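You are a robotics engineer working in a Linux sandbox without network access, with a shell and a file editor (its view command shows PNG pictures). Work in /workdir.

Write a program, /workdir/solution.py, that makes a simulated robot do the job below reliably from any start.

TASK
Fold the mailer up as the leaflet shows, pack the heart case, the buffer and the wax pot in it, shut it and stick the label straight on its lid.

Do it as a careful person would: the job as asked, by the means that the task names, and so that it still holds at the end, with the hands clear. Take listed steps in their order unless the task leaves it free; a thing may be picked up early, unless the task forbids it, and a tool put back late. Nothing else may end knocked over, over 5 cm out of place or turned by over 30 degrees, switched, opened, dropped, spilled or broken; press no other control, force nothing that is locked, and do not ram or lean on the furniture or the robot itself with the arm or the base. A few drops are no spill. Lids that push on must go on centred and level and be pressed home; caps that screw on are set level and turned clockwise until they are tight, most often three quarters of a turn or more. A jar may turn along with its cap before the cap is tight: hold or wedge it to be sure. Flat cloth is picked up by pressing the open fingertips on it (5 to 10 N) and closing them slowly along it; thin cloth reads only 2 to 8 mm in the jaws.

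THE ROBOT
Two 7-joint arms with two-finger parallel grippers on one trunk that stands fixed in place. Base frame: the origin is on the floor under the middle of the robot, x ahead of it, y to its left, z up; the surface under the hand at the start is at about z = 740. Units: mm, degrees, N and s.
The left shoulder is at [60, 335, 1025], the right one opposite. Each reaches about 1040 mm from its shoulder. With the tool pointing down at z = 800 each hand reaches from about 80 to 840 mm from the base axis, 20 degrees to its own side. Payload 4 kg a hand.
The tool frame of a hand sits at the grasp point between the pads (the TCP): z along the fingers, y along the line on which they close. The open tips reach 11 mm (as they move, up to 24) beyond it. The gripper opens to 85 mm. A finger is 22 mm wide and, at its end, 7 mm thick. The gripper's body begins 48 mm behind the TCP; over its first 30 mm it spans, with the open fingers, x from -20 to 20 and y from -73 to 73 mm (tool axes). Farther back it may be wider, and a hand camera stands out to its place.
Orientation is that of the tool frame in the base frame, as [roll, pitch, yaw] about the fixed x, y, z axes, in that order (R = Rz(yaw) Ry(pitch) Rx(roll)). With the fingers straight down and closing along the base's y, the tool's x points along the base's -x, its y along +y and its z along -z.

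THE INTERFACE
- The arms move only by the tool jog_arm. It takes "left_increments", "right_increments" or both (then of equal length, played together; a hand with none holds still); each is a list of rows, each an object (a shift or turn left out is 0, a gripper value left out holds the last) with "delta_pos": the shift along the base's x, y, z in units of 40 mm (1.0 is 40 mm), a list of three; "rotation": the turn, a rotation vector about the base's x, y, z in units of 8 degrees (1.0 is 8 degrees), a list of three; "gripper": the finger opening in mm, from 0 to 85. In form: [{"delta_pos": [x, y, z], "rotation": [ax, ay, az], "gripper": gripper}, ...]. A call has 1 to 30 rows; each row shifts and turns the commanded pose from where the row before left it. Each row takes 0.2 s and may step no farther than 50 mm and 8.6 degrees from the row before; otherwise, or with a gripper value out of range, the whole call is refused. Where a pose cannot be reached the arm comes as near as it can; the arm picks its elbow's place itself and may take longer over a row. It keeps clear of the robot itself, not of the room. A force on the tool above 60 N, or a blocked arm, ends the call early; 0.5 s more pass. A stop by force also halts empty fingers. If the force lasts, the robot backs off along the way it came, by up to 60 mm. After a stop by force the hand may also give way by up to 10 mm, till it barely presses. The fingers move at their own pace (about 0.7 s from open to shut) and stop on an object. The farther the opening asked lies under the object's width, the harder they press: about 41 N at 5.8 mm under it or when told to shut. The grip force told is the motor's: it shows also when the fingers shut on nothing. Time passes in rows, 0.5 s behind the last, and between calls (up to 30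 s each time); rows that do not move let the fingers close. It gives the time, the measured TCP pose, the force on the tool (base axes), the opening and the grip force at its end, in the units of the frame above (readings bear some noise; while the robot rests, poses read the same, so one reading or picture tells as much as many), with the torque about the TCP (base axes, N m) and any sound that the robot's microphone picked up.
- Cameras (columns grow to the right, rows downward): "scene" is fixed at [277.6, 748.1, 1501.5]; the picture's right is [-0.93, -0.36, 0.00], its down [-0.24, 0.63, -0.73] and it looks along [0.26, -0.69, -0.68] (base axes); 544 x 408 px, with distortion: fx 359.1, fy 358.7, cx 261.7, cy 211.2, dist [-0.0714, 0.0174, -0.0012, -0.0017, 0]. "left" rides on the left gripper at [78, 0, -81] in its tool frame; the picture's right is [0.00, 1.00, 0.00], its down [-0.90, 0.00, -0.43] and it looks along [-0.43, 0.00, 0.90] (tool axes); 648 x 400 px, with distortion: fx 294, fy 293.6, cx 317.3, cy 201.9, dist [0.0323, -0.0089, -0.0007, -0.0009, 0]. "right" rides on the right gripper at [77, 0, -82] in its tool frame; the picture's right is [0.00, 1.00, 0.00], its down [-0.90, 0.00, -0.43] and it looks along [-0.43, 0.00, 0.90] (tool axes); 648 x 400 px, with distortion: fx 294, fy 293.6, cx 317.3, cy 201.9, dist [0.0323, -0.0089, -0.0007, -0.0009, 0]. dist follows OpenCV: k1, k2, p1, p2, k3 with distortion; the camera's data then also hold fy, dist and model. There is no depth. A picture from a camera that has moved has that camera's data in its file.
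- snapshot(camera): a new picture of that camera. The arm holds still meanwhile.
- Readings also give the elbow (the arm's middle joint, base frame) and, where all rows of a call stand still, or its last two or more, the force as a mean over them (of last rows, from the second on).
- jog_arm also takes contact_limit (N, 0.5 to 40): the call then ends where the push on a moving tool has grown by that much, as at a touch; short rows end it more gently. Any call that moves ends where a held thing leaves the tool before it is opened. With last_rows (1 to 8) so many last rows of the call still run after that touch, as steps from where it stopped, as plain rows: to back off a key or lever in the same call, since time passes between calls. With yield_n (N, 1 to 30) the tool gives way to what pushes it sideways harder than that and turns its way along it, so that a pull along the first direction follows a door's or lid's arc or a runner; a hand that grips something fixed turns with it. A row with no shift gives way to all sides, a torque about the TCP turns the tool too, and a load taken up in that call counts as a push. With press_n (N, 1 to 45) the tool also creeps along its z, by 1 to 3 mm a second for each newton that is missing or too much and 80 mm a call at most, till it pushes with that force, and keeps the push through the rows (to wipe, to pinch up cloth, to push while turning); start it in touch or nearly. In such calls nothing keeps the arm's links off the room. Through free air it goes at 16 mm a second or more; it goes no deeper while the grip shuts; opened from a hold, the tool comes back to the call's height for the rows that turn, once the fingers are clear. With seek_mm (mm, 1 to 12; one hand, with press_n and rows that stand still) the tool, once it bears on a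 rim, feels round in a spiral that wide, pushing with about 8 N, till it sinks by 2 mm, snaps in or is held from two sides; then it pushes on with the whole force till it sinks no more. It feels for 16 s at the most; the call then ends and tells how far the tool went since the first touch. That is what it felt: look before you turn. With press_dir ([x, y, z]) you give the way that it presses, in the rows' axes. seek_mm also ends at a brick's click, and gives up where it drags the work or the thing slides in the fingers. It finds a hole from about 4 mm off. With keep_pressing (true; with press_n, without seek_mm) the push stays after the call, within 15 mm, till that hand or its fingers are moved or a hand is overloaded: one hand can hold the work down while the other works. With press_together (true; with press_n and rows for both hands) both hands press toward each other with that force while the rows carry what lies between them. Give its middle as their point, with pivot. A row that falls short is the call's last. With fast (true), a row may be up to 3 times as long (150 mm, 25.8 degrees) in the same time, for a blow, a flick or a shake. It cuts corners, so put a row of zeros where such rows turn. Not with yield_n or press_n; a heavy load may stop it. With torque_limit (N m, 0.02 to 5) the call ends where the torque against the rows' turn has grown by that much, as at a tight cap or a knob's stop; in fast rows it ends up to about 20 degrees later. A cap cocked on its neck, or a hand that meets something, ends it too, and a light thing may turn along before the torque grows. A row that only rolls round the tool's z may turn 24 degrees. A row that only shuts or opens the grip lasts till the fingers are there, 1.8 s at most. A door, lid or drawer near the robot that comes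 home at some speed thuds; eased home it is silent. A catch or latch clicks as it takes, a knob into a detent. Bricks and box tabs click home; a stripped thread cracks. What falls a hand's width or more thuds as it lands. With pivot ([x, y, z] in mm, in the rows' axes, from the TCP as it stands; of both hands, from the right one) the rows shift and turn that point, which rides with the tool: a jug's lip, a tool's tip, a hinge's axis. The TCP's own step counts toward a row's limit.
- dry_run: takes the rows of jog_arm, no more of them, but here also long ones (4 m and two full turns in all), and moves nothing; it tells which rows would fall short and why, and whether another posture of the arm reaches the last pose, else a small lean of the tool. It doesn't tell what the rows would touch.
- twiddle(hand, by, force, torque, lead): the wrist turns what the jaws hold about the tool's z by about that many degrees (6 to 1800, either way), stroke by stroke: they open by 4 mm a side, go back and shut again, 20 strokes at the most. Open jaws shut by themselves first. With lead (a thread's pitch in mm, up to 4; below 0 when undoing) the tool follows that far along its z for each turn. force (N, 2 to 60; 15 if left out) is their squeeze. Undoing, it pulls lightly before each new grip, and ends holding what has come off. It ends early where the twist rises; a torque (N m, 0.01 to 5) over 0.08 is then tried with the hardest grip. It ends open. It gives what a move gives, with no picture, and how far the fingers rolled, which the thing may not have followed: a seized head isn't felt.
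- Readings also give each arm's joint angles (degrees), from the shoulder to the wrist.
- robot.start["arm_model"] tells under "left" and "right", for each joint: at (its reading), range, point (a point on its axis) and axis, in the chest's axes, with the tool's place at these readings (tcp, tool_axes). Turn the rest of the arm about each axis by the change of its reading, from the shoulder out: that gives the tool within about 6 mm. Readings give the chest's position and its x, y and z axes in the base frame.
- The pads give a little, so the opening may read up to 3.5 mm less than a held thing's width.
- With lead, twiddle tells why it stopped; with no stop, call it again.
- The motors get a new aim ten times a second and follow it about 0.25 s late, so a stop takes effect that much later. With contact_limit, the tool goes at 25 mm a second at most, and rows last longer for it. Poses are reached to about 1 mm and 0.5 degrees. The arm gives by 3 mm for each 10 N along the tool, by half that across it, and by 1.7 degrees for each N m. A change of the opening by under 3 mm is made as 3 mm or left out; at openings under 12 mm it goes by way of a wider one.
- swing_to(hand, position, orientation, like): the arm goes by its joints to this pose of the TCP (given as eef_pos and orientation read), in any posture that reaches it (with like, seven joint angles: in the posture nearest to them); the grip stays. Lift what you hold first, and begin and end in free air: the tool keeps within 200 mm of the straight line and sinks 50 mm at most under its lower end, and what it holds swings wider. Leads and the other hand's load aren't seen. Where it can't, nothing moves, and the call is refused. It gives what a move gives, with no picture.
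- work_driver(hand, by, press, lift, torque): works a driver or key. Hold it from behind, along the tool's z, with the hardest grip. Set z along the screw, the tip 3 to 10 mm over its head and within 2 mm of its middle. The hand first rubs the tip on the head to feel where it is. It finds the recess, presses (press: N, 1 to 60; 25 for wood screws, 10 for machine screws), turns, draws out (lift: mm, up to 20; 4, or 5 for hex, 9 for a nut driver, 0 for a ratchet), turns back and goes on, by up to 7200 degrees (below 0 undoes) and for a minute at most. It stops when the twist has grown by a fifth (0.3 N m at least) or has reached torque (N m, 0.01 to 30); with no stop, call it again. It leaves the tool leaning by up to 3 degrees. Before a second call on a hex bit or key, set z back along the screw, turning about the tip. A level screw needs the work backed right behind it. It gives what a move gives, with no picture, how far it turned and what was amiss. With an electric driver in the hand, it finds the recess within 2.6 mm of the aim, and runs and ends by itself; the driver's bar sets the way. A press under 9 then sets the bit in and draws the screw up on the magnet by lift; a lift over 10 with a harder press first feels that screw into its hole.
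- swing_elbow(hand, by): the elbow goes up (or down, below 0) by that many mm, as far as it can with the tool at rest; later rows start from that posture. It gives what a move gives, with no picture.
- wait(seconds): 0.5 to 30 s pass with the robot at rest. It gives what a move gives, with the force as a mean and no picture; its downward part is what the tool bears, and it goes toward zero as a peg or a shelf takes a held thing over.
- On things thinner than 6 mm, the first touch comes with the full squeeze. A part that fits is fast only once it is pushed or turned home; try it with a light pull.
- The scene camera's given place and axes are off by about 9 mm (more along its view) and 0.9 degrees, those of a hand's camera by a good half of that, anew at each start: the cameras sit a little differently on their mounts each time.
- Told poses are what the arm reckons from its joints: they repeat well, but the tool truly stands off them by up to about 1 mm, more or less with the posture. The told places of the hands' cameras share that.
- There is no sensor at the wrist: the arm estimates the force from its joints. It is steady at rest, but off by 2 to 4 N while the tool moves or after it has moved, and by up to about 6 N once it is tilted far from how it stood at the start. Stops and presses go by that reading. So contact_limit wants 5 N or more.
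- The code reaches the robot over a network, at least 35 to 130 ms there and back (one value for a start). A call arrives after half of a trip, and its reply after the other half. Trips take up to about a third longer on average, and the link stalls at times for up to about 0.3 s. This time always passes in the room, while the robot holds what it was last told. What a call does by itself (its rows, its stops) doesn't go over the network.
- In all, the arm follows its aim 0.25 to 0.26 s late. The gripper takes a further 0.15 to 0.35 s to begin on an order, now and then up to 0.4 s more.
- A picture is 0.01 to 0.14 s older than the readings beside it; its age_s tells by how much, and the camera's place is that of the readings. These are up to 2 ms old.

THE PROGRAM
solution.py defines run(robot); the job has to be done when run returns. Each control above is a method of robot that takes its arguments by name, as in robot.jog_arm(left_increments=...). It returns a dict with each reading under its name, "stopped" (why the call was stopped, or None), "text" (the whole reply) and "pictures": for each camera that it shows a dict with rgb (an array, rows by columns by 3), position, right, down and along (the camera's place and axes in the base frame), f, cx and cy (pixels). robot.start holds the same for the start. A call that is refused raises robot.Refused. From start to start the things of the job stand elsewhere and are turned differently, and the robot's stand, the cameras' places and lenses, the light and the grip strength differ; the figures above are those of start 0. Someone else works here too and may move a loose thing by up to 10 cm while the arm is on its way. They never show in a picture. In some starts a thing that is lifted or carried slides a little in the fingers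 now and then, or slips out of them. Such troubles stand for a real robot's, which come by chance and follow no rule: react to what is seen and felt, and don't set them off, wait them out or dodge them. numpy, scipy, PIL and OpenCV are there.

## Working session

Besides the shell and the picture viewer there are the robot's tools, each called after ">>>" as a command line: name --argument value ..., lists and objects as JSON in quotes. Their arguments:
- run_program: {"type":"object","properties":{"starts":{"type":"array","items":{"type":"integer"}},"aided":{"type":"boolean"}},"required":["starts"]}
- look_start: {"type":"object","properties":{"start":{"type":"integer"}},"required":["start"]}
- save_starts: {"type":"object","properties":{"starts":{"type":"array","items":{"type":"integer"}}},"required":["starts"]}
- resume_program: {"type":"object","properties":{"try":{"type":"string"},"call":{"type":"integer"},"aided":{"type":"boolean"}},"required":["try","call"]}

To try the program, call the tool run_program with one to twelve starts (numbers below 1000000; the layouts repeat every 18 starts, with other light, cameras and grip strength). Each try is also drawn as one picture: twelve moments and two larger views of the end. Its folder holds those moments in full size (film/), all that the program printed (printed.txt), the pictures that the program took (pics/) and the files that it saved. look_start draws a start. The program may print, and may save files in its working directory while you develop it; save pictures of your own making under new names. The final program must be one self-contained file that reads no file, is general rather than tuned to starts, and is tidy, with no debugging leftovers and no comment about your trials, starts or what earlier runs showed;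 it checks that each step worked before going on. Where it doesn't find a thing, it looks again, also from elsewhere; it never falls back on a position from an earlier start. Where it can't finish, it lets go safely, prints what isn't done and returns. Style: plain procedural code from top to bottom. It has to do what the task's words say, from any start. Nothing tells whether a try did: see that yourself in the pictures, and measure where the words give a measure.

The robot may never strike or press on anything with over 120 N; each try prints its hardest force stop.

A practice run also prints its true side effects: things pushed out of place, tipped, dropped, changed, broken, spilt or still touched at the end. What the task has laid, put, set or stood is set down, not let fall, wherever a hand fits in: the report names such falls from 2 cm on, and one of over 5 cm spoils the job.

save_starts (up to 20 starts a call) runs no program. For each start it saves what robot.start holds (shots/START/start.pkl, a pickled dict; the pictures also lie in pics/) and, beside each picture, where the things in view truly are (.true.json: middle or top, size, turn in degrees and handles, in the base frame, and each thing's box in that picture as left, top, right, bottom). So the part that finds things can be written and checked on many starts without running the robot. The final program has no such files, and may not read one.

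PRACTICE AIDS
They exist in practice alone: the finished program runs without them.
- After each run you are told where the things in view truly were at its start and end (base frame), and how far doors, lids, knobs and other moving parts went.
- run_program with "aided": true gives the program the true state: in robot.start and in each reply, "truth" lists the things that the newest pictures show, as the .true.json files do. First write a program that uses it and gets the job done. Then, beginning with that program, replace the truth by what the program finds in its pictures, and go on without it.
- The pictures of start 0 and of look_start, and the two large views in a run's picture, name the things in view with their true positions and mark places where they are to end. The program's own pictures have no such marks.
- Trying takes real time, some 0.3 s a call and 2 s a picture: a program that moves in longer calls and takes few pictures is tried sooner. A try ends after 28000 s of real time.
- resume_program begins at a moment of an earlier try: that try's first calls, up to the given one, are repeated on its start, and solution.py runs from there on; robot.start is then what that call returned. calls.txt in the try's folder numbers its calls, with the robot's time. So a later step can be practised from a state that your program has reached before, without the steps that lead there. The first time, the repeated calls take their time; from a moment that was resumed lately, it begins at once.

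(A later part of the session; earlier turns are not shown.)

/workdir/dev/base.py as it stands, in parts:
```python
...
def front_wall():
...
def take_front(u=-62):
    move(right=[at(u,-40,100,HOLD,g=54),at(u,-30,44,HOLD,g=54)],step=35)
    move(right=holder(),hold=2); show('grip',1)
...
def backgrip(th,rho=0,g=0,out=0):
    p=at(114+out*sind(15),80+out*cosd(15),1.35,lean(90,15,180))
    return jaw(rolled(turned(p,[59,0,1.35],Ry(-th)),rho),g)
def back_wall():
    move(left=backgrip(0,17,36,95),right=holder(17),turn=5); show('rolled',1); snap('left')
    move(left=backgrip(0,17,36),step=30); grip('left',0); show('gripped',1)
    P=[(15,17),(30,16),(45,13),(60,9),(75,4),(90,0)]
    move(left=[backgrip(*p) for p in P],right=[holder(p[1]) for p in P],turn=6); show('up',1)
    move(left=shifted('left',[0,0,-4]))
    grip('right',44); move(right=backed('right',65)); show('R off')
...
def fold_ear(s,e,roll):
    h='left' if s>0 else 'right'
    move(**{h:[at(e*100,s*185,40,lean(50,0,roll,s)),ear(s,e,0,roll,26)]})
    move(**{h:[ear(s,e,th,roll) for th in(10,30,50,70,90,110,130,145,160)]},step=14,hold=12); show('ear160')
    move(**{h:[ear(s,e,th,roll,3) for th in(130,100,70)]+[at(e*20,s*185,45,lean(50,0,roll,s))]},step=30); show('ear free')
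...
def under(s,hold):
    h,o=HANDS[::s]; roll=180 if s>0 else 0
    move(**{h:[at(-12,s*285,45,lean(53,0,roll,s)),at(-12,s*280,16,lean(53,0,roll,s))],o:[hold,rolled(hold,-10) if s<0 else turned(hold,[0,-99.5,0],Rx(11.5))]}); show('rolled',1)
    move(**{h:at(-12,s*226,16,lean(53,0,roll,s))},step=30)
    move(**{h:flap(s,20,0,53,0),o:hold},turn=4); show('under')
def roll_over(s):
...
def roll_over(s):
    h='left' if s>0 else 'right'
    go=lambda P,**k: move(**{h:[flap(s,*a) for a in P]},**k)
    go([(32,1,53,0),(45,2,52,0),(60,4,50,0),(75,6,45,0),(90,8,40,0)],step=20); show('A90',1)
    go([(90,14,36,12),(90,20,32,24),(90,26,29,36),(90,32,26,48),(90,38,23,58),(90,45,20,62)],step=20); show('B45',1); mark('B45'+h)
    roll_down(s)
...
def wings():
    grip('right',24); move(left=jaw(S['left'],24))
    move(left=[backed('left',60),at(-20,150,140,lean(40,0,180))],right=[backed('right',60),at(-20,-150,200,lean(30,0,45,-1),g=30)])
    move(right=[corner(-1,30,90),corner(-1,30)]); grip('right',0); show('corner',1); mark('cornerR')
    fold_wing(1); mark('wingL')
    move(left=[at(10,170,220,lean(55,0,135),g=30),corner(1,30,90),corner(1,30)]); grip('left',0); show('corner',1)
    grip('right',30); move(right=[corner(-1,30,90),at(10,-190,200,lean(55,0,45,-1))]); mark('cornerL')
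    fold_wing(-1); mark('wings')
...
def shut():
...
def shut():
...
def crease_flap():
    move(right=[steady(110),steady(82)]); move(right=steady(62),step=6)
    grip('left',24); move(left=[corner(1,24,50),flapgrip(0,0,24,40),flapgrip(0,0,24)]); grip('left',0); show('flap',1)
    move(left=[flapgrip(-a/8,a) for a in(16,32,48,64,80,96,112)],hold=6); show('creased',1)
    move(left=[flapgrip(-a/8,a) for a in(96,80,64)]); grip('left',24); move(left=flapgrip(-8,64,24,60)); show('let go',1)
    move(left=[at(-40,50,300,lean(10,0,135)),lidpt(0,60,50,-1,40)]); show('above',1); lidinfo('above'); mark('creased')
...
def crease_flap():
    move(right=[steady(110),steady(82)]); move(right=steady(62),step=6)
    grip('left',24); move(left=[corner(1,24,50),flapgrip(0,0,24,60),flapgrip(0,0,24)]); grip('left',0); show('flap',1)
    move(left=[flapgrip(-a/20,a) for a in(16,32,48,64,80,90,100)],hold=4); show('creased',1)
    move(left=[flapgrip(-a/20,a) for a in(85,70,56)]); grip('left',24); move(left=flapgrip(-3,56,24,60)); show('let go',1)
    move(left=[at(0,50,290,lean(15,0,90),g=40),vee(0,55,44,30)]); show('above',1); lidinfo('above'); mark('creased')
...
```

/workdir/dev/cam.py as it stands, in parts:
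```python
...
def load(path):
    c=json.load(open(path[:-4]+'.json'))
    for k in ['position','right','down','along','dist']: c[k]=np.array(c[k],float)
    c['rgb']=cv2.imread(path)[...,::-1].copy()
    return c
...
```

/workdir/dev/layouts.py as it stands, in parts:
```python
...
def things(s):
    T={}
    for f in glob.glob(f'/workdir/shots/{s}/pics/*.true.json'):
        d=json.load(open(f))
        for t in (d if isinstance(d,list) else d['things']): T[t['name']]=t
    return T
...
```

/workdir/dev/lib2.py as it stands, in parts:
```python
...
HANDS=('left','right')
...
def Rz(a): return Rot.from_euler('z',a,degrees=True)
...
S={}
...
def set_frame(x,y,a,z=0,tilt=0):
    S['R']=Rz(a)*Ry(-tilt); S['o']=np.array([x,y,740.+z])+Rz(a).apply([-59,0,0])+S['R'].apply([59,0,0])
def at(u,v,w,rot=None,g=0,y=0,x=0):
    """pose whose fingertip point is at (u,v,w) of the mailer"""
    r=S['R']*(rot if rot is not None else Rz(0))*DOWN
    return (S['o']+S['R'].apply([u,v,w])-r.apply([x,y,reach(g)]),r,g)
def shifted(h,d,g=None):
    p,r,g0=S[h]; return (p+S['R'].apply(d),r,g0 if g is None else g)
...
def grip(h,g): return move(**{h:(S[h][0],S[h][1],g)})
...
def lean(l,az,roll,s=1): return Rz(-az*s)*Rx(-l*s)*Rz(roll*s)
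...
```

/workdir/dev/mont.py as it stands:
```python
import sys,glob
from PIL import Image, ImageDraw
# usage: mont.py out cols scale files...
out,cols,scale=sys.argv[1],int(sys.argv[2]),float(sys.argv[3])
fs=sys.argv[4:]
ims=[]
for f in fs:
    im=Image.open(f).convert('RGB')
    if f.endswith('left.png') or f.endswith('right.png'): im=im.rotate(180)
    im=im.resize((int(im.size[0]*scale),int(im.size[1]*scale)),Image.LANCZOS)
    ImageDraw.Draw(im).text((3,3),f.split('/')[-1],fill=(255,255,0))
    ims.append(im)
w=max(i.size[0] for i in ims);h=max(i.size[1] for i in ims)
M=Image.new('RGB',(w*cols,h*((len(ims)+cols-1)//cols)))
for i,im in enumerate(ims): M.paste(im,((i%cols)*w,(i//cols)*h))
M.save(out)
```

View /workdir/start0/pics/000_scene.png

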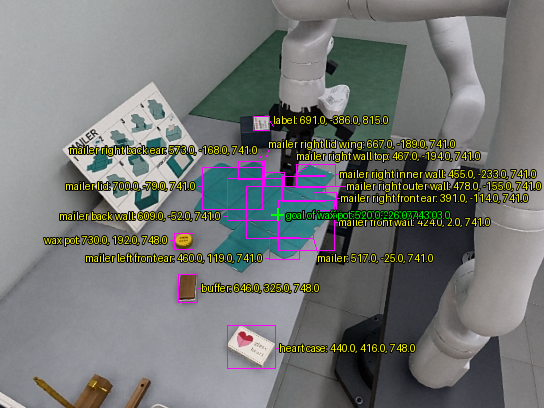

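View /tmp/a.png

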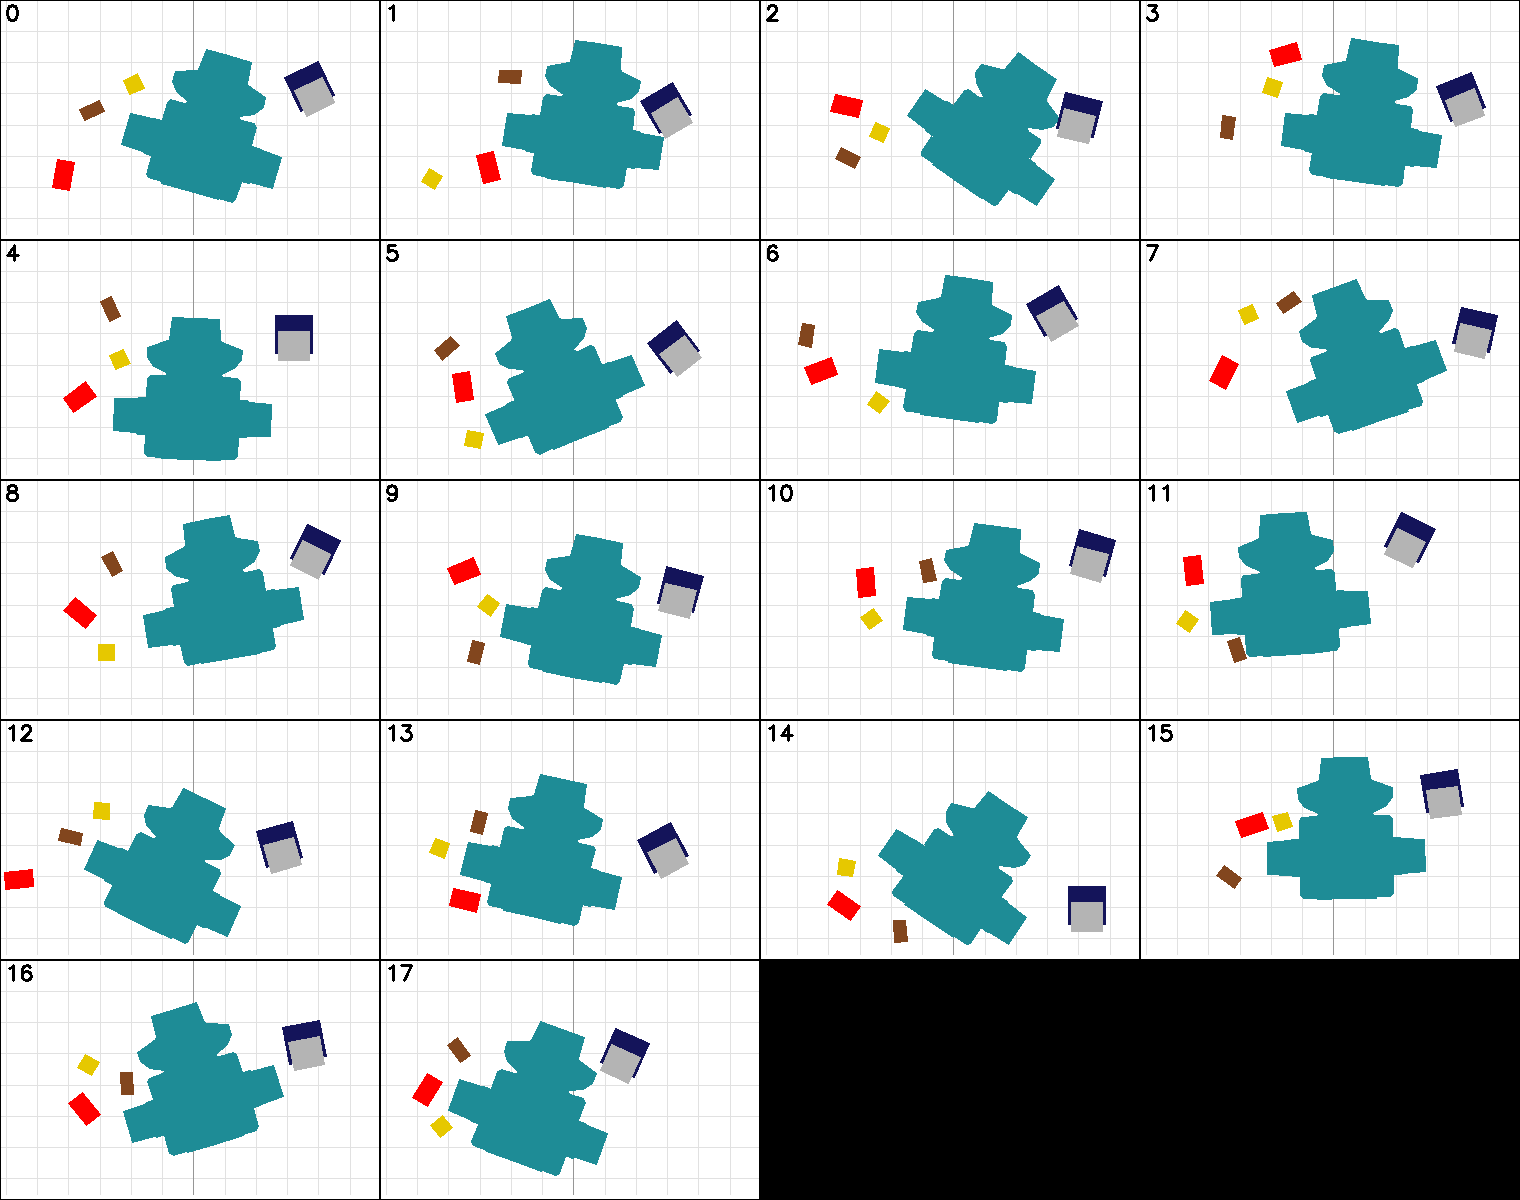

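```bash
cd /workdir; python dev/mont.py /tmp/b.png 4 0.75 $(for s in 1 2 3 5 7 9 11 12 13 14 16 17; do echo shots/$s/pics/000_scene.png; done)
```

```text
(no output)
```

View /tmp/b.png

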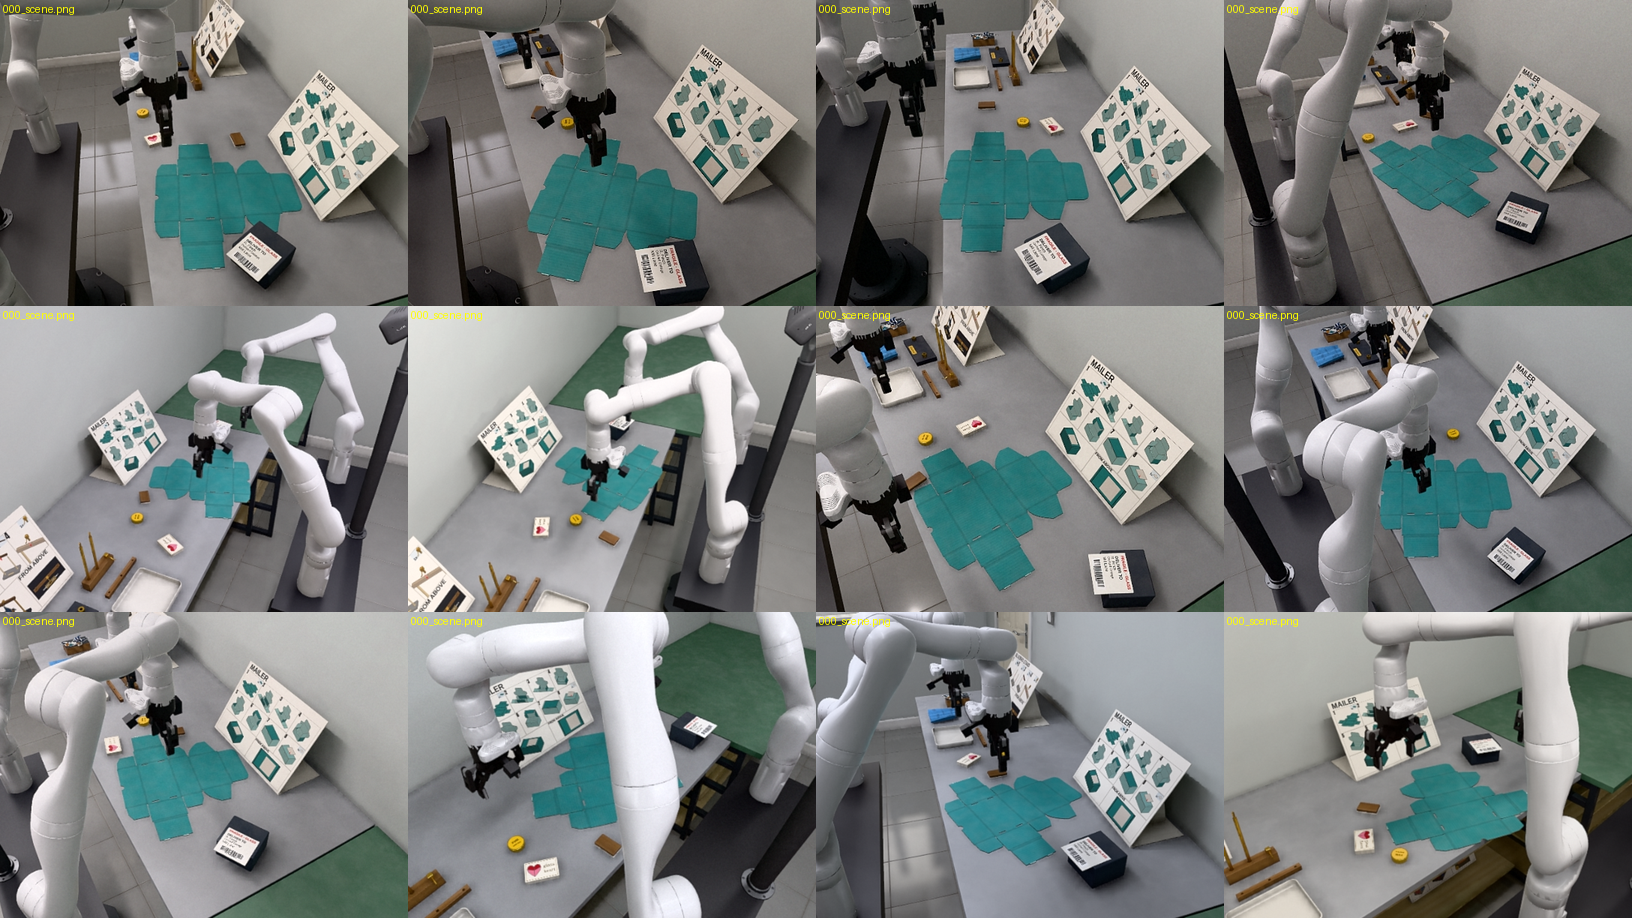

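```bash
cd /workdir; cat > /tmp/q.py <<'E'
import sys; sys.path.insert(0,'dev')
from layouts import things
import pickle,numpy as np
for s in range(18):
    T=things(s); st=pickle.load(open(f'shots/{s}/start.pkl','rb'))
    print(s,T['mailer']['centre'][2],T['mailer']['size'],T.get('label',{}).get('foot_top_z'),T.get('label',{}).get('size'),[T[n]['size'] for n in('heart case','buffer','wax pot') if n in T],st['left_eef_pos'],st['right_eef_pos'],np.round(st['left_orientation']),np.round(st['right_orientation']),st['chest position'],round(st['left_joint angles'][6]),round(st['right_joint angles'][6]))
print([k for k in st]); print({k:(v if k!='rgb' else v.shape) for k,v in st['pictures']['left'].items()})
print(sorted(T))
E
python /tmp/q.py | cut -c1-330; cat dev/leaf.py
```

```text
0 741.0 [196.0, 118.0, 3.0] [814.0, 816.0] [100.0, 91.0, 0.0] [[90.0, 56.0, 16.0], [70.0, 40.0, 16.0], [50.0, 50.0, 17.0]] [418.7, 190.6, 1082.3] [516.7, -171.1, 1042.2] [ 180.    0. -180.] [180.   0. 180.] [0.1, 0.0, 1025.0] 153 143
1 741.0 [196.0, 118.0, 3.0] [814.0, 816.0] [100.0, 91.0, 0.0] [[90.0, 56.0, 16.0], [70.0, 40.0, 16.0], [50.0, 50.0, 17.0]] [484.3, 246.5, 1039.0] [446.8, -107.4, 1074.5] [180.   0. 180.] [-180.   -0. -180.] [0.1, 0.0, 1024.5] 160 141
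2 742.0 [196.0, 118.0, 3.0] [814.0, 816.0] [100.0, 91.0, 0.0] [[90.0, 56.0, 16.0], [70.0, 40.0, 16.0], [50.0, 50.0, 17.0]] [471.3, 270.4, 1009.7] [511.5, -183.8, 1027.0] [180.   0. 180.] [180.   0. 180.] [-0.1, 0.0, 1024.8] 137 144
3 741.0 [196.0, 118.0, 3.0] [814.0, 816.0] [100.0, 91.0, 0.0] [[90.0, 56.0, 16.0], [70.0, 40.0, 16.0], [50.0, 50.0, 17.0]] [422.1, 181.8, 1065.3] [413.1, -201.3, 1076.8] [180.  -0. 180.] [180.   0. 180.] [-0.3, 0.2, 1024.7] 152 143
4 741.0 [196.0, 118.0, 3.0] [814.0, 816.0] [100.0, 91.0, 0.0] [[90.0, 56.0, 16.0], [70.0, 40.0, 16.0], [50.0, 50.0, 17.0]] [473.8, 266.0, 1043.5] [533.4, -103.4, 1003.2] [ 180.    0. -180.] [ 180.    0. -180.] [-0.1, -0.0, 1025.0] 160 142
5 741.0 [196.0, 118.0, 3.0] [814.0, 816.0] [100.0, 91.0, 0.0] [[90.0, 56.0, 16.0], [70.0, 40.0, 16.0], [50.0, 50.0, 17.0]] [523.3, 345.4, 1009.6] [447.7, -104.8, 1039.5] [-180.    0. -180.] [-180.    0.  180.] [0.2, 0.1, 1024.6] 157 138
6 741.0 [196.0, 118.0, 3.0] [814.0, 816.0] [100.0, 91.0, 0.0] [[90.0, 56.0, 16.0], [70.0, 40.0, 16.0], [50.0, 50.0, 17.0]] [544.6, 310.9, 989.3] [445.0, -117.4, 1072.6] [-180.    0. -180.] [-180.    0.  180.] [0.1, 0.0, 1024.6] 147 143
7 741.0 [196.0, 118.0, 3.0] [814.0, 816.0] [100.0, 91.0, 0.0] [[90.0, 56.0, 16.0], [70.0, 40.0, 16.0], [50.0, 50.0, 17.0]] [495.7, 222.5, 1041.6] [484.3, -247.0, 988.1] [180.   0. 180.] [ 180.    0. -180.] [-0.1, -0.0, 1024.8] 146 140
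8 741.0 [196.0, 118.0, 3.0] [814.0, 816.0] [100.0, 91.0, 0.0] [[90.0, 56.0, 16.0], [70.0, 40.0, 16.0], [50.0, 50.0, 17.0]] [428.5, 167.8, 1067.4] [439.4, -136.8, 1051.9] [ 180.   -0. -180.] [ 180.    0. -180.] [0.1, -0.0, 1024.9] 149 141
9 741.0 [196.0, 118.0, 3.0] [814.0, 816.0] [100.0, 91.0, 0.0] [[90.0, 56.0, 16.0], [70.0, 40.0, 16.0], [50.0, 50.0, 17.0]] [471.0, 342.9, 1025.9] [517.4, -166.6, 989.5] [ 180.    0. -180.] [ 180.    0. -180.] [0.2, -0.0, 1024.8] -152 141
10 741.0 [196.0, 118.0, 3.0] [814.0, 816.0] [100.0, 91.0, 0.0] [[90.0, 56.0, 16.0], [70.0, 40.0, 16.0], [50.0, 50.0, 17.0]] [493.0, 228.6, 981.7] [478.5, -257.7, 1018.1] [-180.    0. -180.] [180.   0. 180.] [-0.0, -0.0, 1024.7] 153 134
11 741.0 [196.0, 118.0, 3.0] [814.0, 816.0] [100.0, 91.0, 0.0] [[90.0, 56.0, 16.0], [70.0, 40.0, 16.0], [50.0, 50.0, 17.0]] [472.1, 412.6, 1061.9] [375.9, -14.2, 1029.7] [-180.    0. -180.] [-180.    0. -180.] [-0.0, -0.1, 1024.8] -154 134
12 741.0 [196.0, 118.0, 3.0] [814.0, 816.0] [100.0, 91.0, 0.0] [[90.0, 56.0, 16.0], [70.0, 40.0, 16.0], [50.0, 50.0, 17.0]] [487.8, 464.9, 1066.7] [373.0, -50.5, 1033.9] [ 180.    0. -180.] [180.   0. 180.] [0.1, 0.1, 1024.8] -152 135
13 741.0 [196.0, 118.0, 3.0] [814.0, 816.0] [100.0, 91.0, 0.0] [[90.0, 56.0, 16.0], [70.0, 40.0, 16.0], [50.0, 50.0, 17.0]] [514.9, 356.8, 1004.0] [454.9, -65.6, 1074.9] [180.   0. 180.] [-180.    0. -180.] [-0.1, -0.0, 1024.9] -158 141
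14 741.0 [196.0, 118.0, 3.0] [814.0, 816.0] [100.0, 91.0, 0.0] [[90.0, 56.0, 16.0], [70.0, 40.0, 16.0], [50.0, 50.0, 17.0]] [531.1, 324.7, 988.6] [516.3, -169.2, 984.8] [ 180.    0. -180.] [-180.    0. -180.] [0.0, -0.1, 1024.9] -158 141
15 741.0 [196.0, 118.0, 3.0] [814.0, 816.0] [100.0, 91.0, 0.0] [[90.0, 56.0, 16.0], [70.0, 40.0, 16.0], [50.0, 50.0, 17.0]] [503.0, 206.1, 1043.6] [507.4, -193.3, 986.1] [ 180.    0. -180.] [ 180.   -0. -180.] [-0.0, 0.0, 1024.8] 153 141
16 741.0 [196.0, 118.0, 3.0] [814.0, 816.0] [100.0, 91.0, 0.0] [[90.0, 56.0, 16.0], [70.0, 40.0, 16.0], [50.0, 50.0, 17.0]] [474.5, 264.5, 1009.4] [521.6, -151.8, 1016.7] [-180.    0.  180.] [-180.    0. -180.] [-0.0, 0.0, 1024.9] 124 144
17 741.0 [196.0, 118.0, 3.0] [814.0, 816.0] [100.0, 91.0, 0.0] [[90.0, 56.0, 16.0], [70.0, 40.0, 16.0], [50.0, 50.0, 17.0]] [456.4, 428.8, 1080.3] [376.3, -3.7, 1028.5] [-180.   -0. -180.] [-180.    0.  180.] [0.0, -0.1, 1024.9] -160 134
['stopped', 'text', 'time_s', 'left_eef_pos', 'left_orientation', 'left_wrist_force', 'left_wrist_torque', 'left_opening', 'left_finger_force', 'left_joint angles', 'left_elbow', 'right_eef_pos', 'right_orientation', 'right_wrist_force', 'right_wrist_torque', 'right_opening', 'right_finger_force', 'right_joint angles', 'right_el
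{'position': array([ 380. ,  428.7, 1160.8]), 'right': array([ 1.3e-03,  1.0e+00, -6.0e-04]), 'down': array([ 0.9029, -0.001 ,  0.4299]), 'along': array([ 0.4299, -0.0011, -0.9029]), 'f': 294.0, 'cx': 317.3, 'cy': 201.9, 'fy': 293.6, 'dist': array([ 0.0323, -0.0089, -0.0007, -0.0009,  0.    ]), 'model': 'radial', 'age_s': 0.03, 
['buffer', 'heart case', 'label', 'mailer', 'mailer back wall', 'mailer front wall', 'mailer inside', 'mailer left front ear', 'mailer left inner wall', 'mailer left wall top', 'mailer right back ear', 'mailer right front ear', 'mailer right inner wall', 'mailer right outer wall', 'mailer right wall top', 'wax pot']
import pickle,numpy as np,cv2,json
def proj(c,P):
    d=P-c['position']; z=d@c['along']; x=d@c['right']/z; y=d@c['down']/z
    k1,k2,p1,p2,k3=c['dist']; r2=x*x+y*y; s=1+k1*r2+k2*r2*r2+k3*r2**3
    return np.stack([c['f']*(x*s+2*p1*x*y+p2*(r2+2*x*x))+c['cx'],c['fy']*(y*s+p1*(r2+2*y*y)+2*p2*x*y)+c['cy']],-1)
outs=[]
for i in range(18):
    d=pickle.load(open(f'shots/{i}/start.pkl','rb'))
    c=d['pictures']['scene']
    # plane leaning back by 45
    u,v=np.meshgrid(np.arange(350,-350,-1.5),np.arange(330,-60,-1.5))
    P=np.stack([880+v*0.7,u,740+v*0.7],-1)
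    uv=proj(c,P).astype(np.float32)
    outs.append(cv2.remap(c['rgb'],uv[...,0],uv[...,1],cv2.INTER_CUBIC))
M=np.vstack([np.hstack(outs[i*3:i*3+3]) for i in range(6)])
cv2.imwrite('/tmp/a.png',M[...,::-1])
```

```bash
cd /workdir; python - <<'E'
import sys; sys.path.insert(0,'dev')
from layouts import things
for s in range(18):
    T=things(s); print(s,T['mailer']['tilt'],T['mailer']['foot_top_z'],[(n,t['now']) for n,t in T.items() if abs(t.get('now',0))>0.3],T.get('mailer inside'))
E
python dev/leaf.py
```

```text
0 0 [740.0, 743.0] [] {'name': 'mailer inside', 'top': [520.0, -26.0, 743.0], 'size': [152.0, 91.0], 'yaw': -106.0}
1 0 [740.0, 743.0] [] {'name': 'mailer inside', 'top': [551.0, -30.0, 743.0], 'size': [152.0, 91.0], 'yaw': -99.0}
2 0 [740.0, 743.0] [] {'name': 'mailer inside', 'top': [532.0, -90.0, 743.0], 'size': [152.0, 91.0], 'yaw': -125.0}
3 0 [740.0, 743.0] [] {'name': 'mailer inside', 'top': [555.0, -89.0, 743.0], 'size': [152.0, 91.0], 'yaw': -98.0}
4 0 [740.0, 743.0] [] {'name': 'mailer inside', 'top': [436.0, 4.0, 743.0], 'size': [152.0, 91.0], 'yaw': -92.0}
5 0 [740.0, 743.0] [] {'name': 'mailer inside', 'top': [492.0, 30.0, 743.0], 'size': [152.0, 91.0], 'yaw': -68.0}
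6 0 [740.0, 743.0] [] {'name': 'mailer inside', 'top': [566.0, -6.0, 743.0], 'size': [152.0, 91.0], 'yaw': -98.0}
7 0 [740.0, 743.0] [] {'name': 'mailer inside', 'top': [552.0, -104.0, 743.0], 'size': [152.0, 91.0], 'yaw': -71.0}
8 0 [740.0, 743.0] [] {'name': 'mailer inside', 'top': [564.0, -95.0, 743.0], 'size': [152.0, 91.0], 'yaw': -80.0}
9 0 [740.0, 743.0] [] {'name': 'mailer inside', 'top': [505.0, -24.0, 743.0], 'size': [152.0, 91.0], 'yaw': -101.0}
10 0 [740.0, 743.0] [] {'name': 'mailer inside', 'top': [541.0, -96.0, 743.0], 'size': [152.0, 91.0], 'yaw': -98.0}
11 0 [740.0, 743.0] [] {'name': 'mailer inside', 'top': [579.0, 140.0, 743.0], 'size': [152.0, 91.0], 'yaw': -86.0}
12 0 [740.0, 743.0] [] {'name': 'mailer inside', 'top': [466.0, 98.0, 743.0], 'size': [152.0, 91.0], 'yaw': -115.0}
13 0 [740.0, 743.0] [] {'name': 'mailer inside', 'top': [504.0, 103.0, 743.0], 'size': [152.0, 91.0], 'yaw': -103.0}
14 0 [740.0, 743.0] [] {'name': 'mailer inside', 'top': [470.0, 2.0, 743.0], 'size': [152.0, 91.0], 'yaw': -124.0}
15 0 [740.0, 743.0] [] {'name': 'mailer inside', 'top': [566.0, -40.0, 743.0], 'size': [152.0, 91.0], 'yaw': -89.0}
16 0 [740.0, 743.0] [] {'name': 'mailer inside', 'top': [542.0, -29.0, 743.0], 'size': [152.0, 91.0], 'yaw': -73.0}
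17 0 [740.0, 743.0] [] {'name': 'mailer inside', 'top': [485.0, 144.0, 743.0], 'size': [152.0, 91.0], 'yaw': -110.0}
```

View /tmp/a.png

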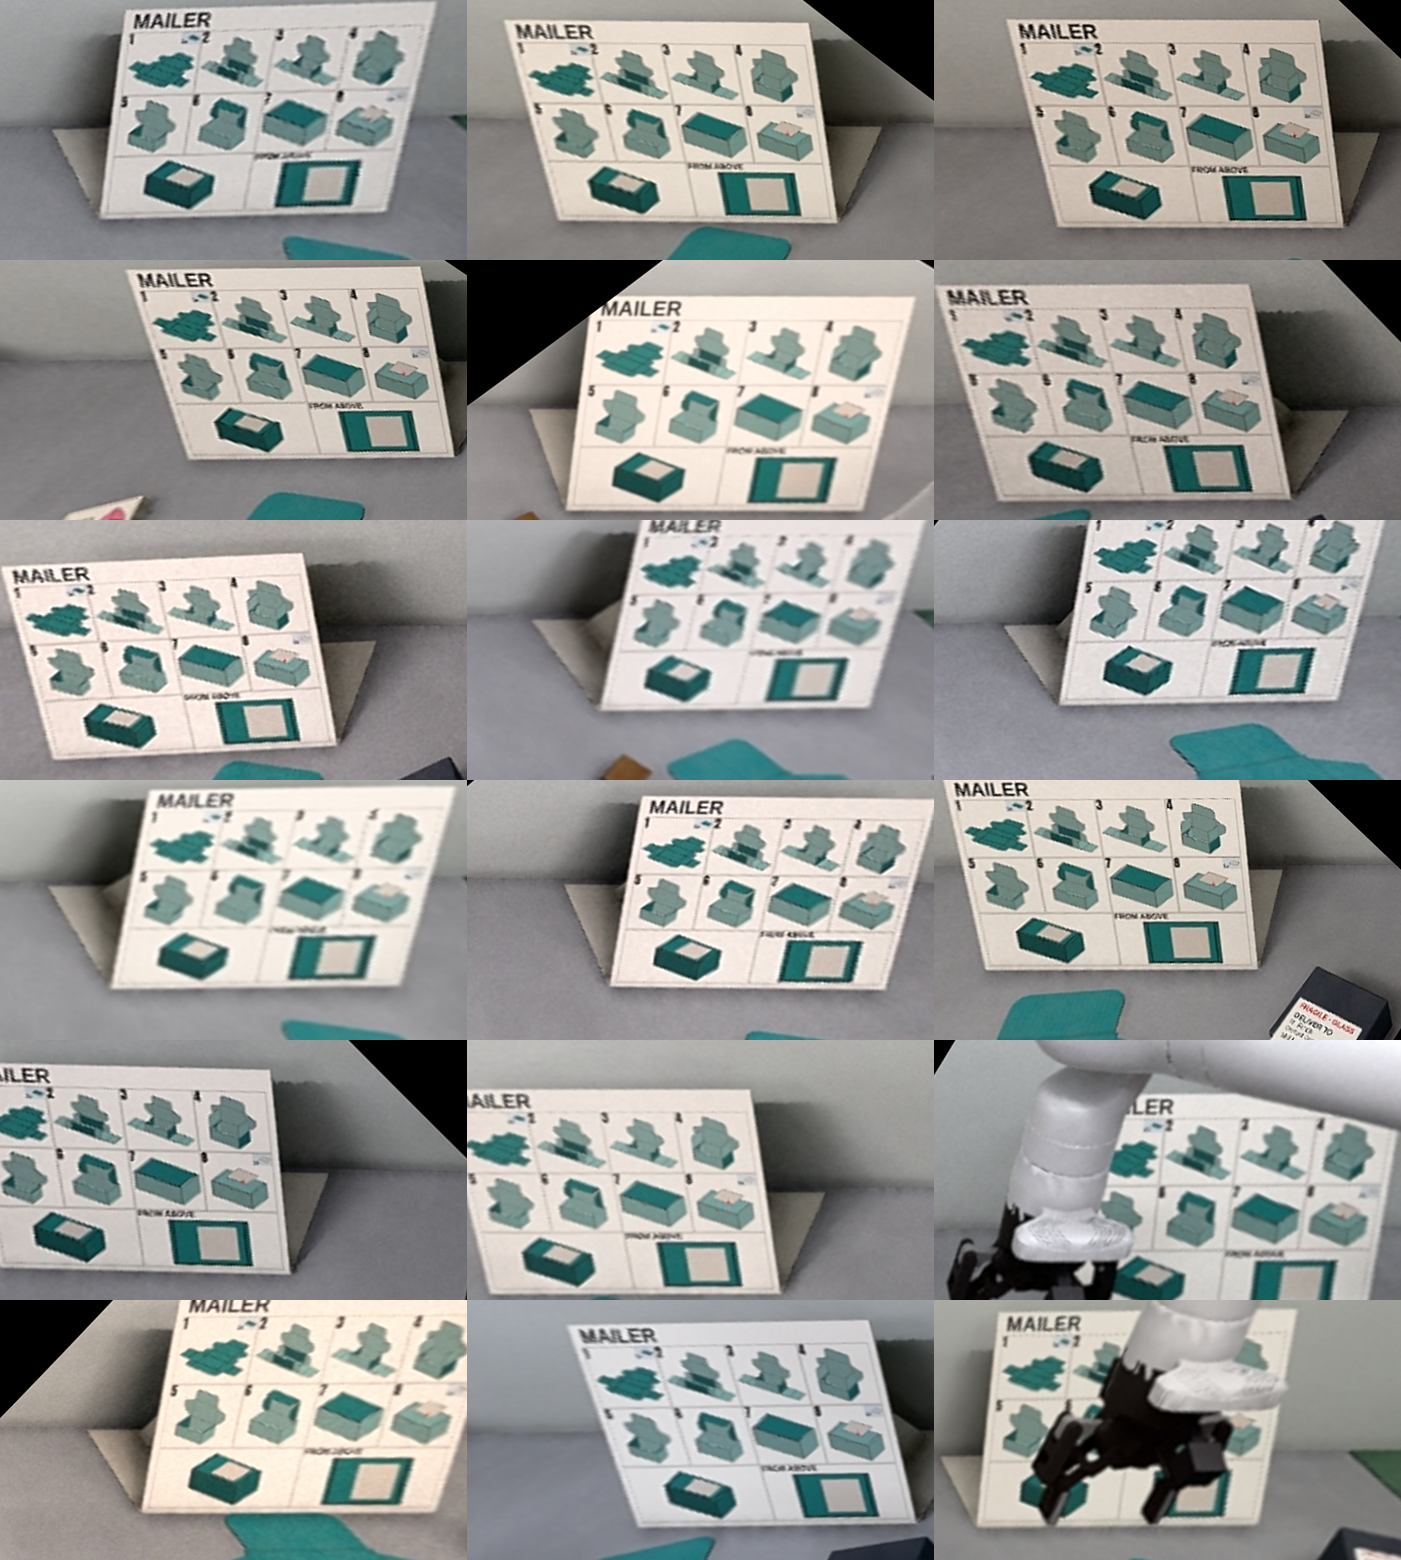

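```bash
cd /workdir; cat runs/066_start0/calls.txt | head -20 | cut -c1-250; ls runs/066_start0; grep -h "\[" runs/034_start0/printed.txt | grep -v '^left\|^right\|^chest\|^time' | cut -c1-170 | head -60; python - <<'E'
import pickle
m=pickle.load(open('/workdir/shots/0/start.pkl','rb'))['arm_model']
print(m['left']['range'],m['left']['point'],m['left']['axis'],m['left']['at'])
E
```

```text
1 8.5 s swing_to
2 11.8 s jog_arm
3 13.4 s jog_arm
4 14.7 s jog_arm
5 16.9 s jog_arm
6 21.2 s jog_arm
7 28.8 s wait
8 30.6 s jog_arm
9 32.4 s jog_arm
10 36.3 s jog_arm
11 38.0 s jog_arm
12 39.4 s jog_arm
13 40.9 s jog_arm
14 41.0 s snapshot
15 42.3 s jog_arm
16 43.7 s jog_arm
17 48.0 s jog_arm
18 48.8 s jog_arm
19 50.1 s jog_arm
20 51.9 s jog_arm
calls.txt
film
film.png
mark_heart.json
mark_packed.json
pics
printed.txt
solution.py
#3 t13 down: L[40.8,42.1,6.0] g0.0 F[2,3,25] R[-152.2,0.4,0.0] g50.4 F[-2,0,1] gap 124/233
      [517, -25, 741] -16.0 0 
#5 t17 yaw: L[41.3,42.2,6.0] g0.0 F[4,2,24] R[-145.4,-1.6,5.1] g50.4 F[-13,-3,5] gap 127/243
      [517, -25, 741] -16.0 0 fw=7
#6 t21 lift: L[43.6,42.7,6.1] g0.0 F[7,2,23] R[-19.1,3.0,32.9] g49.3 F[-10,0,14] gap 26/186
      [521, -27, 741] -15.0 0 fw=147 lfe=-27 rfe=-27
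#7 t29 held: L[43.4,42.8,6.1] g0.0 F[7,2,23] R[-17.9,2.6,31.5] g48.8 F[-8,1,11] gap 25/187
      [521, -27, 741] -15.0 0 fw=149 lfe=-36 rfe=-36
#8 t31 free: L[43.4,42.8,6.1] g0.0 F[6,2,23] R[-90.2,0.4,65.4] g53.9 F[0,1,1] gap 84/200
      [521, -27, 741] -15.0 0 fw=88 lfe=-16 rfe=-16
#11 t38 grip: L[89.7,200.0,110.6] g0.0 F[2,3,-4] R[-59.2,-30.5,42.1] g2.9 F[-1,0,1] gap 210/345
      [-14, 84, -48, 24, -8, 100, 19][465, 437, 1070] [20, 39, -17, 105, 8, 30, 36][309, -247, 1354]
      [520, -26, 742] -15.0 0 fw=90 lfe=-16 rfe=-16
#12 t39 dragged: L[169.4,162.9,110.6] g0.0 F[2,2,-4] R[-59.4,-30.3,42.2] g2.9 F[0,1,2] gap 247/359
      [-14, 84, -48, 24, -8, 100, 19][465, 437, 1070] [15, 39, -23, 108, 12, 31, 47][313, -268, 1355]
      [489, -19, 742] 0.0 0 fw=90 lfe=-16 rfe=-16
#13 t41 rolled: L[138.6,158.6,96.3] g36.1 F[3,1,-4] R[-59.3,-48.0,75.2] g2.9 F[0,0,2] gap 263/422
      [-26, 86, -52, 48, -15, 84, 20][435, 519, 1056] [-13, 41, -44, 116, 4, 23, 66][322, -399, 1347]
      [489, -26, 785] 0.0 17 fw=90 lfe=-16 rfe=-16 row=8 rwt=4
#16 t44 gripped: L[114.1,69.7,68.6] g2.9 F[2,1,-4] R[-59.4,-47.8,75.0] g2.9 F[0,0,2] gap 190/381
      [-22, 87, -52, 58, -17, 71, 22][447, 492, 1053] [-13, 41, -44, 116, 4, 23, 66][322, -399, 1347]
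      [489, -26, 786] 0.0 17 fw=90 lfe=-16 rfe=-16 row=8
#17 t48 up: L[58.9,79.8,57.6] g3.3 F[2,1,-2] R[-59.7,-30.2,41.9] g2.9 F[-1,1,1] gap 132/284
      [-42, 99, -73, 91, 13, 37, 97][361, 619, 967] [16, 38, -22, 108, 10, 31, 49][311, -264, 1356]
      [489, -19, 742] 0.0 0 bw=89 fw=90 lfe=-16 rfe=-16
#20 t52 R off: L[58.9,79.8,57.6] g3.3 F[2,1,6] R[-59.8,-42.1,107.4] g44.0 F[-1,0,0] gap 147/331
      [489, -19, 742] 0.0 0 bw=89 fw=88 lfe=-16 rfe=-16 rlw=1
#23 t62 ear160: L[59.0,79.8,57.5] g2.9 F[2,1,6] R[-34.3,-64.6,13.7] g0.0 F[1,0,2] gap 166/387
      [488, -18, 742] -1.0 0 bw=90 fw=82 rfe=153 rwt=1
#24 t64 ear free: L[59.1,79.9,57.5] g3.3 F[2,2,6] R[-21.2,-185.3,44.7] g0.0 F[-1,-1,2] gap 269/507
      [489, -19, 742] 0.0 0 bw=90 rfe=85 riw=1 rwt=1
#26 t72 ear160: L[59.3,80.0,57.6] g3.3 F[3,2,4] R[32.8,-64.6,13.8] g0.0 F[-3,1,1] gap 147/379
      [490, -19, 742] 0.0 0 bw=90 rbe=155 rfe=85 rlw=1 rwt=1
#27 t74 ear free: L[59.3,79.9,57.5] g3.3 F[2,2,5] R[19.8,-184.6,44.4] g0.0 F[1,0,0] gap 261/502
      [490, -19, 742] 0.0 0 bw=90 rbe=86 riw=1 rlw=1 rwt=1
#28 t76 rolled: L[59.4,89.4,67.1] g3.3 F[2,-2,4] R[-12.4,-280.4,15.0] g0.0 F[0,1,1] gap 374/554
      [-45, 107, -77, 88, 11, 43, 103][336, 624, 905] [-68, 96, -83, 98, 46, 62, 166][205, -723, 984]
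      [490, -17, 763] 0.0 8 bw=90 lfe=-16 low=2 lwt=5 riw=1 rwt=1
#30 t78 under: L[59.9,82.2,57.8] g3.3 F[0,7,6] R[-12.5,-218.0,36.0] g0.0 F[0,-1,0] gap 302/541
      [490, -17, 741] 0.0 0 bw=90 lfe=-16 lwt=1 riw=8 row=16 rwt=9
#31 t81 A90: L[59.8,81.9,57.6] g2.9 F[1,6,6] R[-12.4,-92.4,122.3] g0.0 F[0,0,-1] gap 188/446
      [-43, 100, -74, 91, 13, 38, 98][356, 621, 957] [-42, 69, -83, 109, 46, 43, 130][340, -601, 1184]
      [490, -17, 741] 0.0 0 bw=90 lwt=1 rfe=90 riw=5 rlw=1 row=90 rwt=6
#32 t83 B45: L[59.8,81.8,57.7] g2.9 F[0,6,6] R[-12.4,-82.5,74.4] g62.5 F[-1,2,5] gap 142/370
      [-43, 100, -74, 91, 13, 38, 98][357, 621, 958] [-24, 58, -69, 106, 52, 46, 116][378, -485, 1253]
      [490, -17, 741] 0.0 0 bw=90 rbe=90 rfe=90 riw=20 rlw=1 row=90 rwt=63
#33 t84 B68: L[59.8,81.7,57.8] g3.3 F[0,6,6] R[-11.9,-81.8,48.3] g42.9 F[-1,0,5] gap 134/318
      [490, -17, 741] 0.0 0 bw=90 rbe=90 rfe=89 riw=55 rlw=1 row=89 rwt=78
#34 t85 B85: L[59.4,80.3,57.6] g3.3 F[1,3,6] R[-12.1,-90.4,35.5] g18.0 F[2,3,2] gap 135/283
      [490, -19, 741] 0.0 0 bw=90 rbe=90 rfe=89 riw=90 rlw=1 row=89 rwt=79
#35 t86 B90: L[59.3,79.9,57.6] g3.3 F[1,3,6] R[-11.9,-93.9,35.5] g10.3 F[0,1,6] gap 134/276
      [490, -19, 741] 0.0 0 bw=90 rbe=90 rfe=90 riw=110 rlw=1 row=90 rwt=69
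#36 t88 pinch: L[59.3,79.9,57.6] g3.3 F[1,3,6] R[-11.9,-94.3,35.5] g9.2 F[-1,0,4] gap 134/277
      [-43, 100, -73, 91, 13, 37, 98][358, 620, 960] [-6, 56, -58, 99, 55, 59, 107][401, -375, 1267]
      [490, -19, 742] 0.0 0 bw=90 rbe=90 rfe=90 riw=111 rlw=1 row=90 rwt=69
[[-175.0, 175.0], [-126.0, 126.0], [-175.0, 175.0], [2.0, 145.0], [-175.0, 175.0], [-117.0, 117.0], [-175.0, 175.0]] [[60.0, 330.0, -128.4], [59.8, 335.4, 0.0], [103.9, 343.4, 205.7], [145.4, 339.4, 412.0], [325.7, 239.0, 382.3], [418.7, 190.7, 366.9], [418.6, 190.5, 199.5]] [[0.0, 0.0, -1.0], [-0.0378, 0.9993, 0.0], [0.2107, 0.008, 0.9775], [0.4436, 0.8903, -0.1029], [0.8787, -0.4546, -0.1454], [0.4595, 0.8882, 0.0], [0.0, 0.0001, -1.0]] [-2.17, 12.17, -29.2, 87.74, 5.97, 81.64, 152.56]
```

```bash
cd /workdir; cat > dev/w1.py <<'E'
exec(open('/workdir/dev/geo.py').read())
exec(open('/workdir/dev/base.py').read())
REC=[]; PH=['']
def move(left=None,right=None,step=45,turn=8.4,hold=0,**kw):
    for h,w in zip(HANDS,(left,right)):
        if w is None: continue
        for p in([w] if isinstance(w,tuple) else w): REC.append((PH[0],h,p)); S[h]=p
def swing(h,p,like): REC.append((PH[0],h,p)); S[h]=p
def nop(*a,**k): pass
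show=snap=pause=mark=brief=lidinfo=iteminfo=labinfo=nop
def record():
    REC.clear(); set_frame(0,0,0); S['right']=at(-155,0,150)
    PH[0]='front'; front_wall(); move(left=[shifted('left',[0,10,40]),at(90,200,110,lean(60,8,180))],right=[at(-85,-10,105,g=54)]); take_front()
    PH[0]='back'; back_wall()
    PH[0]='earsR'; fold_ear(-1,-1,0); fold_ear(-1,1,0)
    PH[0]='wallR'; under(-1,backgrip(90)); roll_over(-1)
    PH[0]='earsL'; grip('right',0); move(left=backgrip(90,0,36,95))
    move(left=[at(30,210,100,lean(65,0,180)),at(-20,210,90,lean(50,0,270)),at(-60,195,60,lean(50,0,360))]); fold_ear(1,-1,360); fold_ear(1,1,360)
    PH[0]='wallL'; move(left=[at(0,230,90,lean(53,0,270)),at(-12,285,60,lean(53,0,180))]); under(1,at(-12,-94.5,40)); roll_over(1)
    PH[0]='wings'; wings()
    PH[0]='flap'; crease_flap(); PH[0]='shut'; shut()
    return list(REC)
R0=record()
def placed(p,W):
    R=Rz(W[2]); return (R.apply(p[0])+[W[0],W[1],0],R*p[1],p[2])
def wrist_margin(h,p):
    w=p[0]-p[1].apply([0,0,310]); d=np.linalg.norm(w-np.array([60,335 if h=='left' else -335,1025])); return d
if __name__=='__main__':
    print(len(R0))
    for ph in dict.fromkeys(r[0] for r in R0):
        for h in HANDS:
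            P=[r[2] for r in R0 if r[0]==ph and r[1]==h]
            if not P: continue
            out=f'{ph:6s}{h:6s}'
            for W in[(490,-20,0),(560,-90,0),(560,100,0),(440,0,0),(490,0,-25),(490,0,20),(490,140,-20)]:
                d=[wrist_margin(h,placed(p,W)) for p in P]; out+=f' {min(d):4.0f}-{max(d):3.0f} '
            print(out)
E
python dev/w1.py
```

```text
269
front left    470-576   552-633   538-679   418-532   591-755   368-429   564-751 
front right   388-527   406-549   522-656   368-502   443-544   395-537   544-640 
back  left    511-671   577-732   601-767   466-626   669-836   381-523   660-823 
back  right   398-455   452-488   508-574   359-426   354-455   468-488   443-548 
earsR right   345-546   431-632   401-602   293-492   158-363   479-677   210-400 
wallR left    511-529   577-590   601-619   466-486   669-689   381-398   660-683 
wallR right   427-525   500-578   488-654   376-499   237-539   513-637   237-635 
earsL left    339-538   401-601   435-635   293-492   513-708   193-398   517-710 
earsL right   481-481   518-518   602-602   449-449   465-465   520-520   556-556 
wallL left    352-477   434-575   407-583   302-430   418-675   240-494   362-691 
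wallL right   450-481   501-518   562-602   412-449   403-465   513-520   489-556 
wings left    400-538   474-594   413-644   350-496   419-724   275-420   366-723 
wings right   402-550   482-640   475-613   350-496   245-480   520-690   275-569 
flap  left    253-678   348-768   291-682   201-631   341-679   233-653   328-626 
flap  right   418-426   490-497   507-514   370-379   306-316   521-528   379-388 
shut  left    477-653   573-744   450-654   432-605   432-650   502-630   359-585 
```

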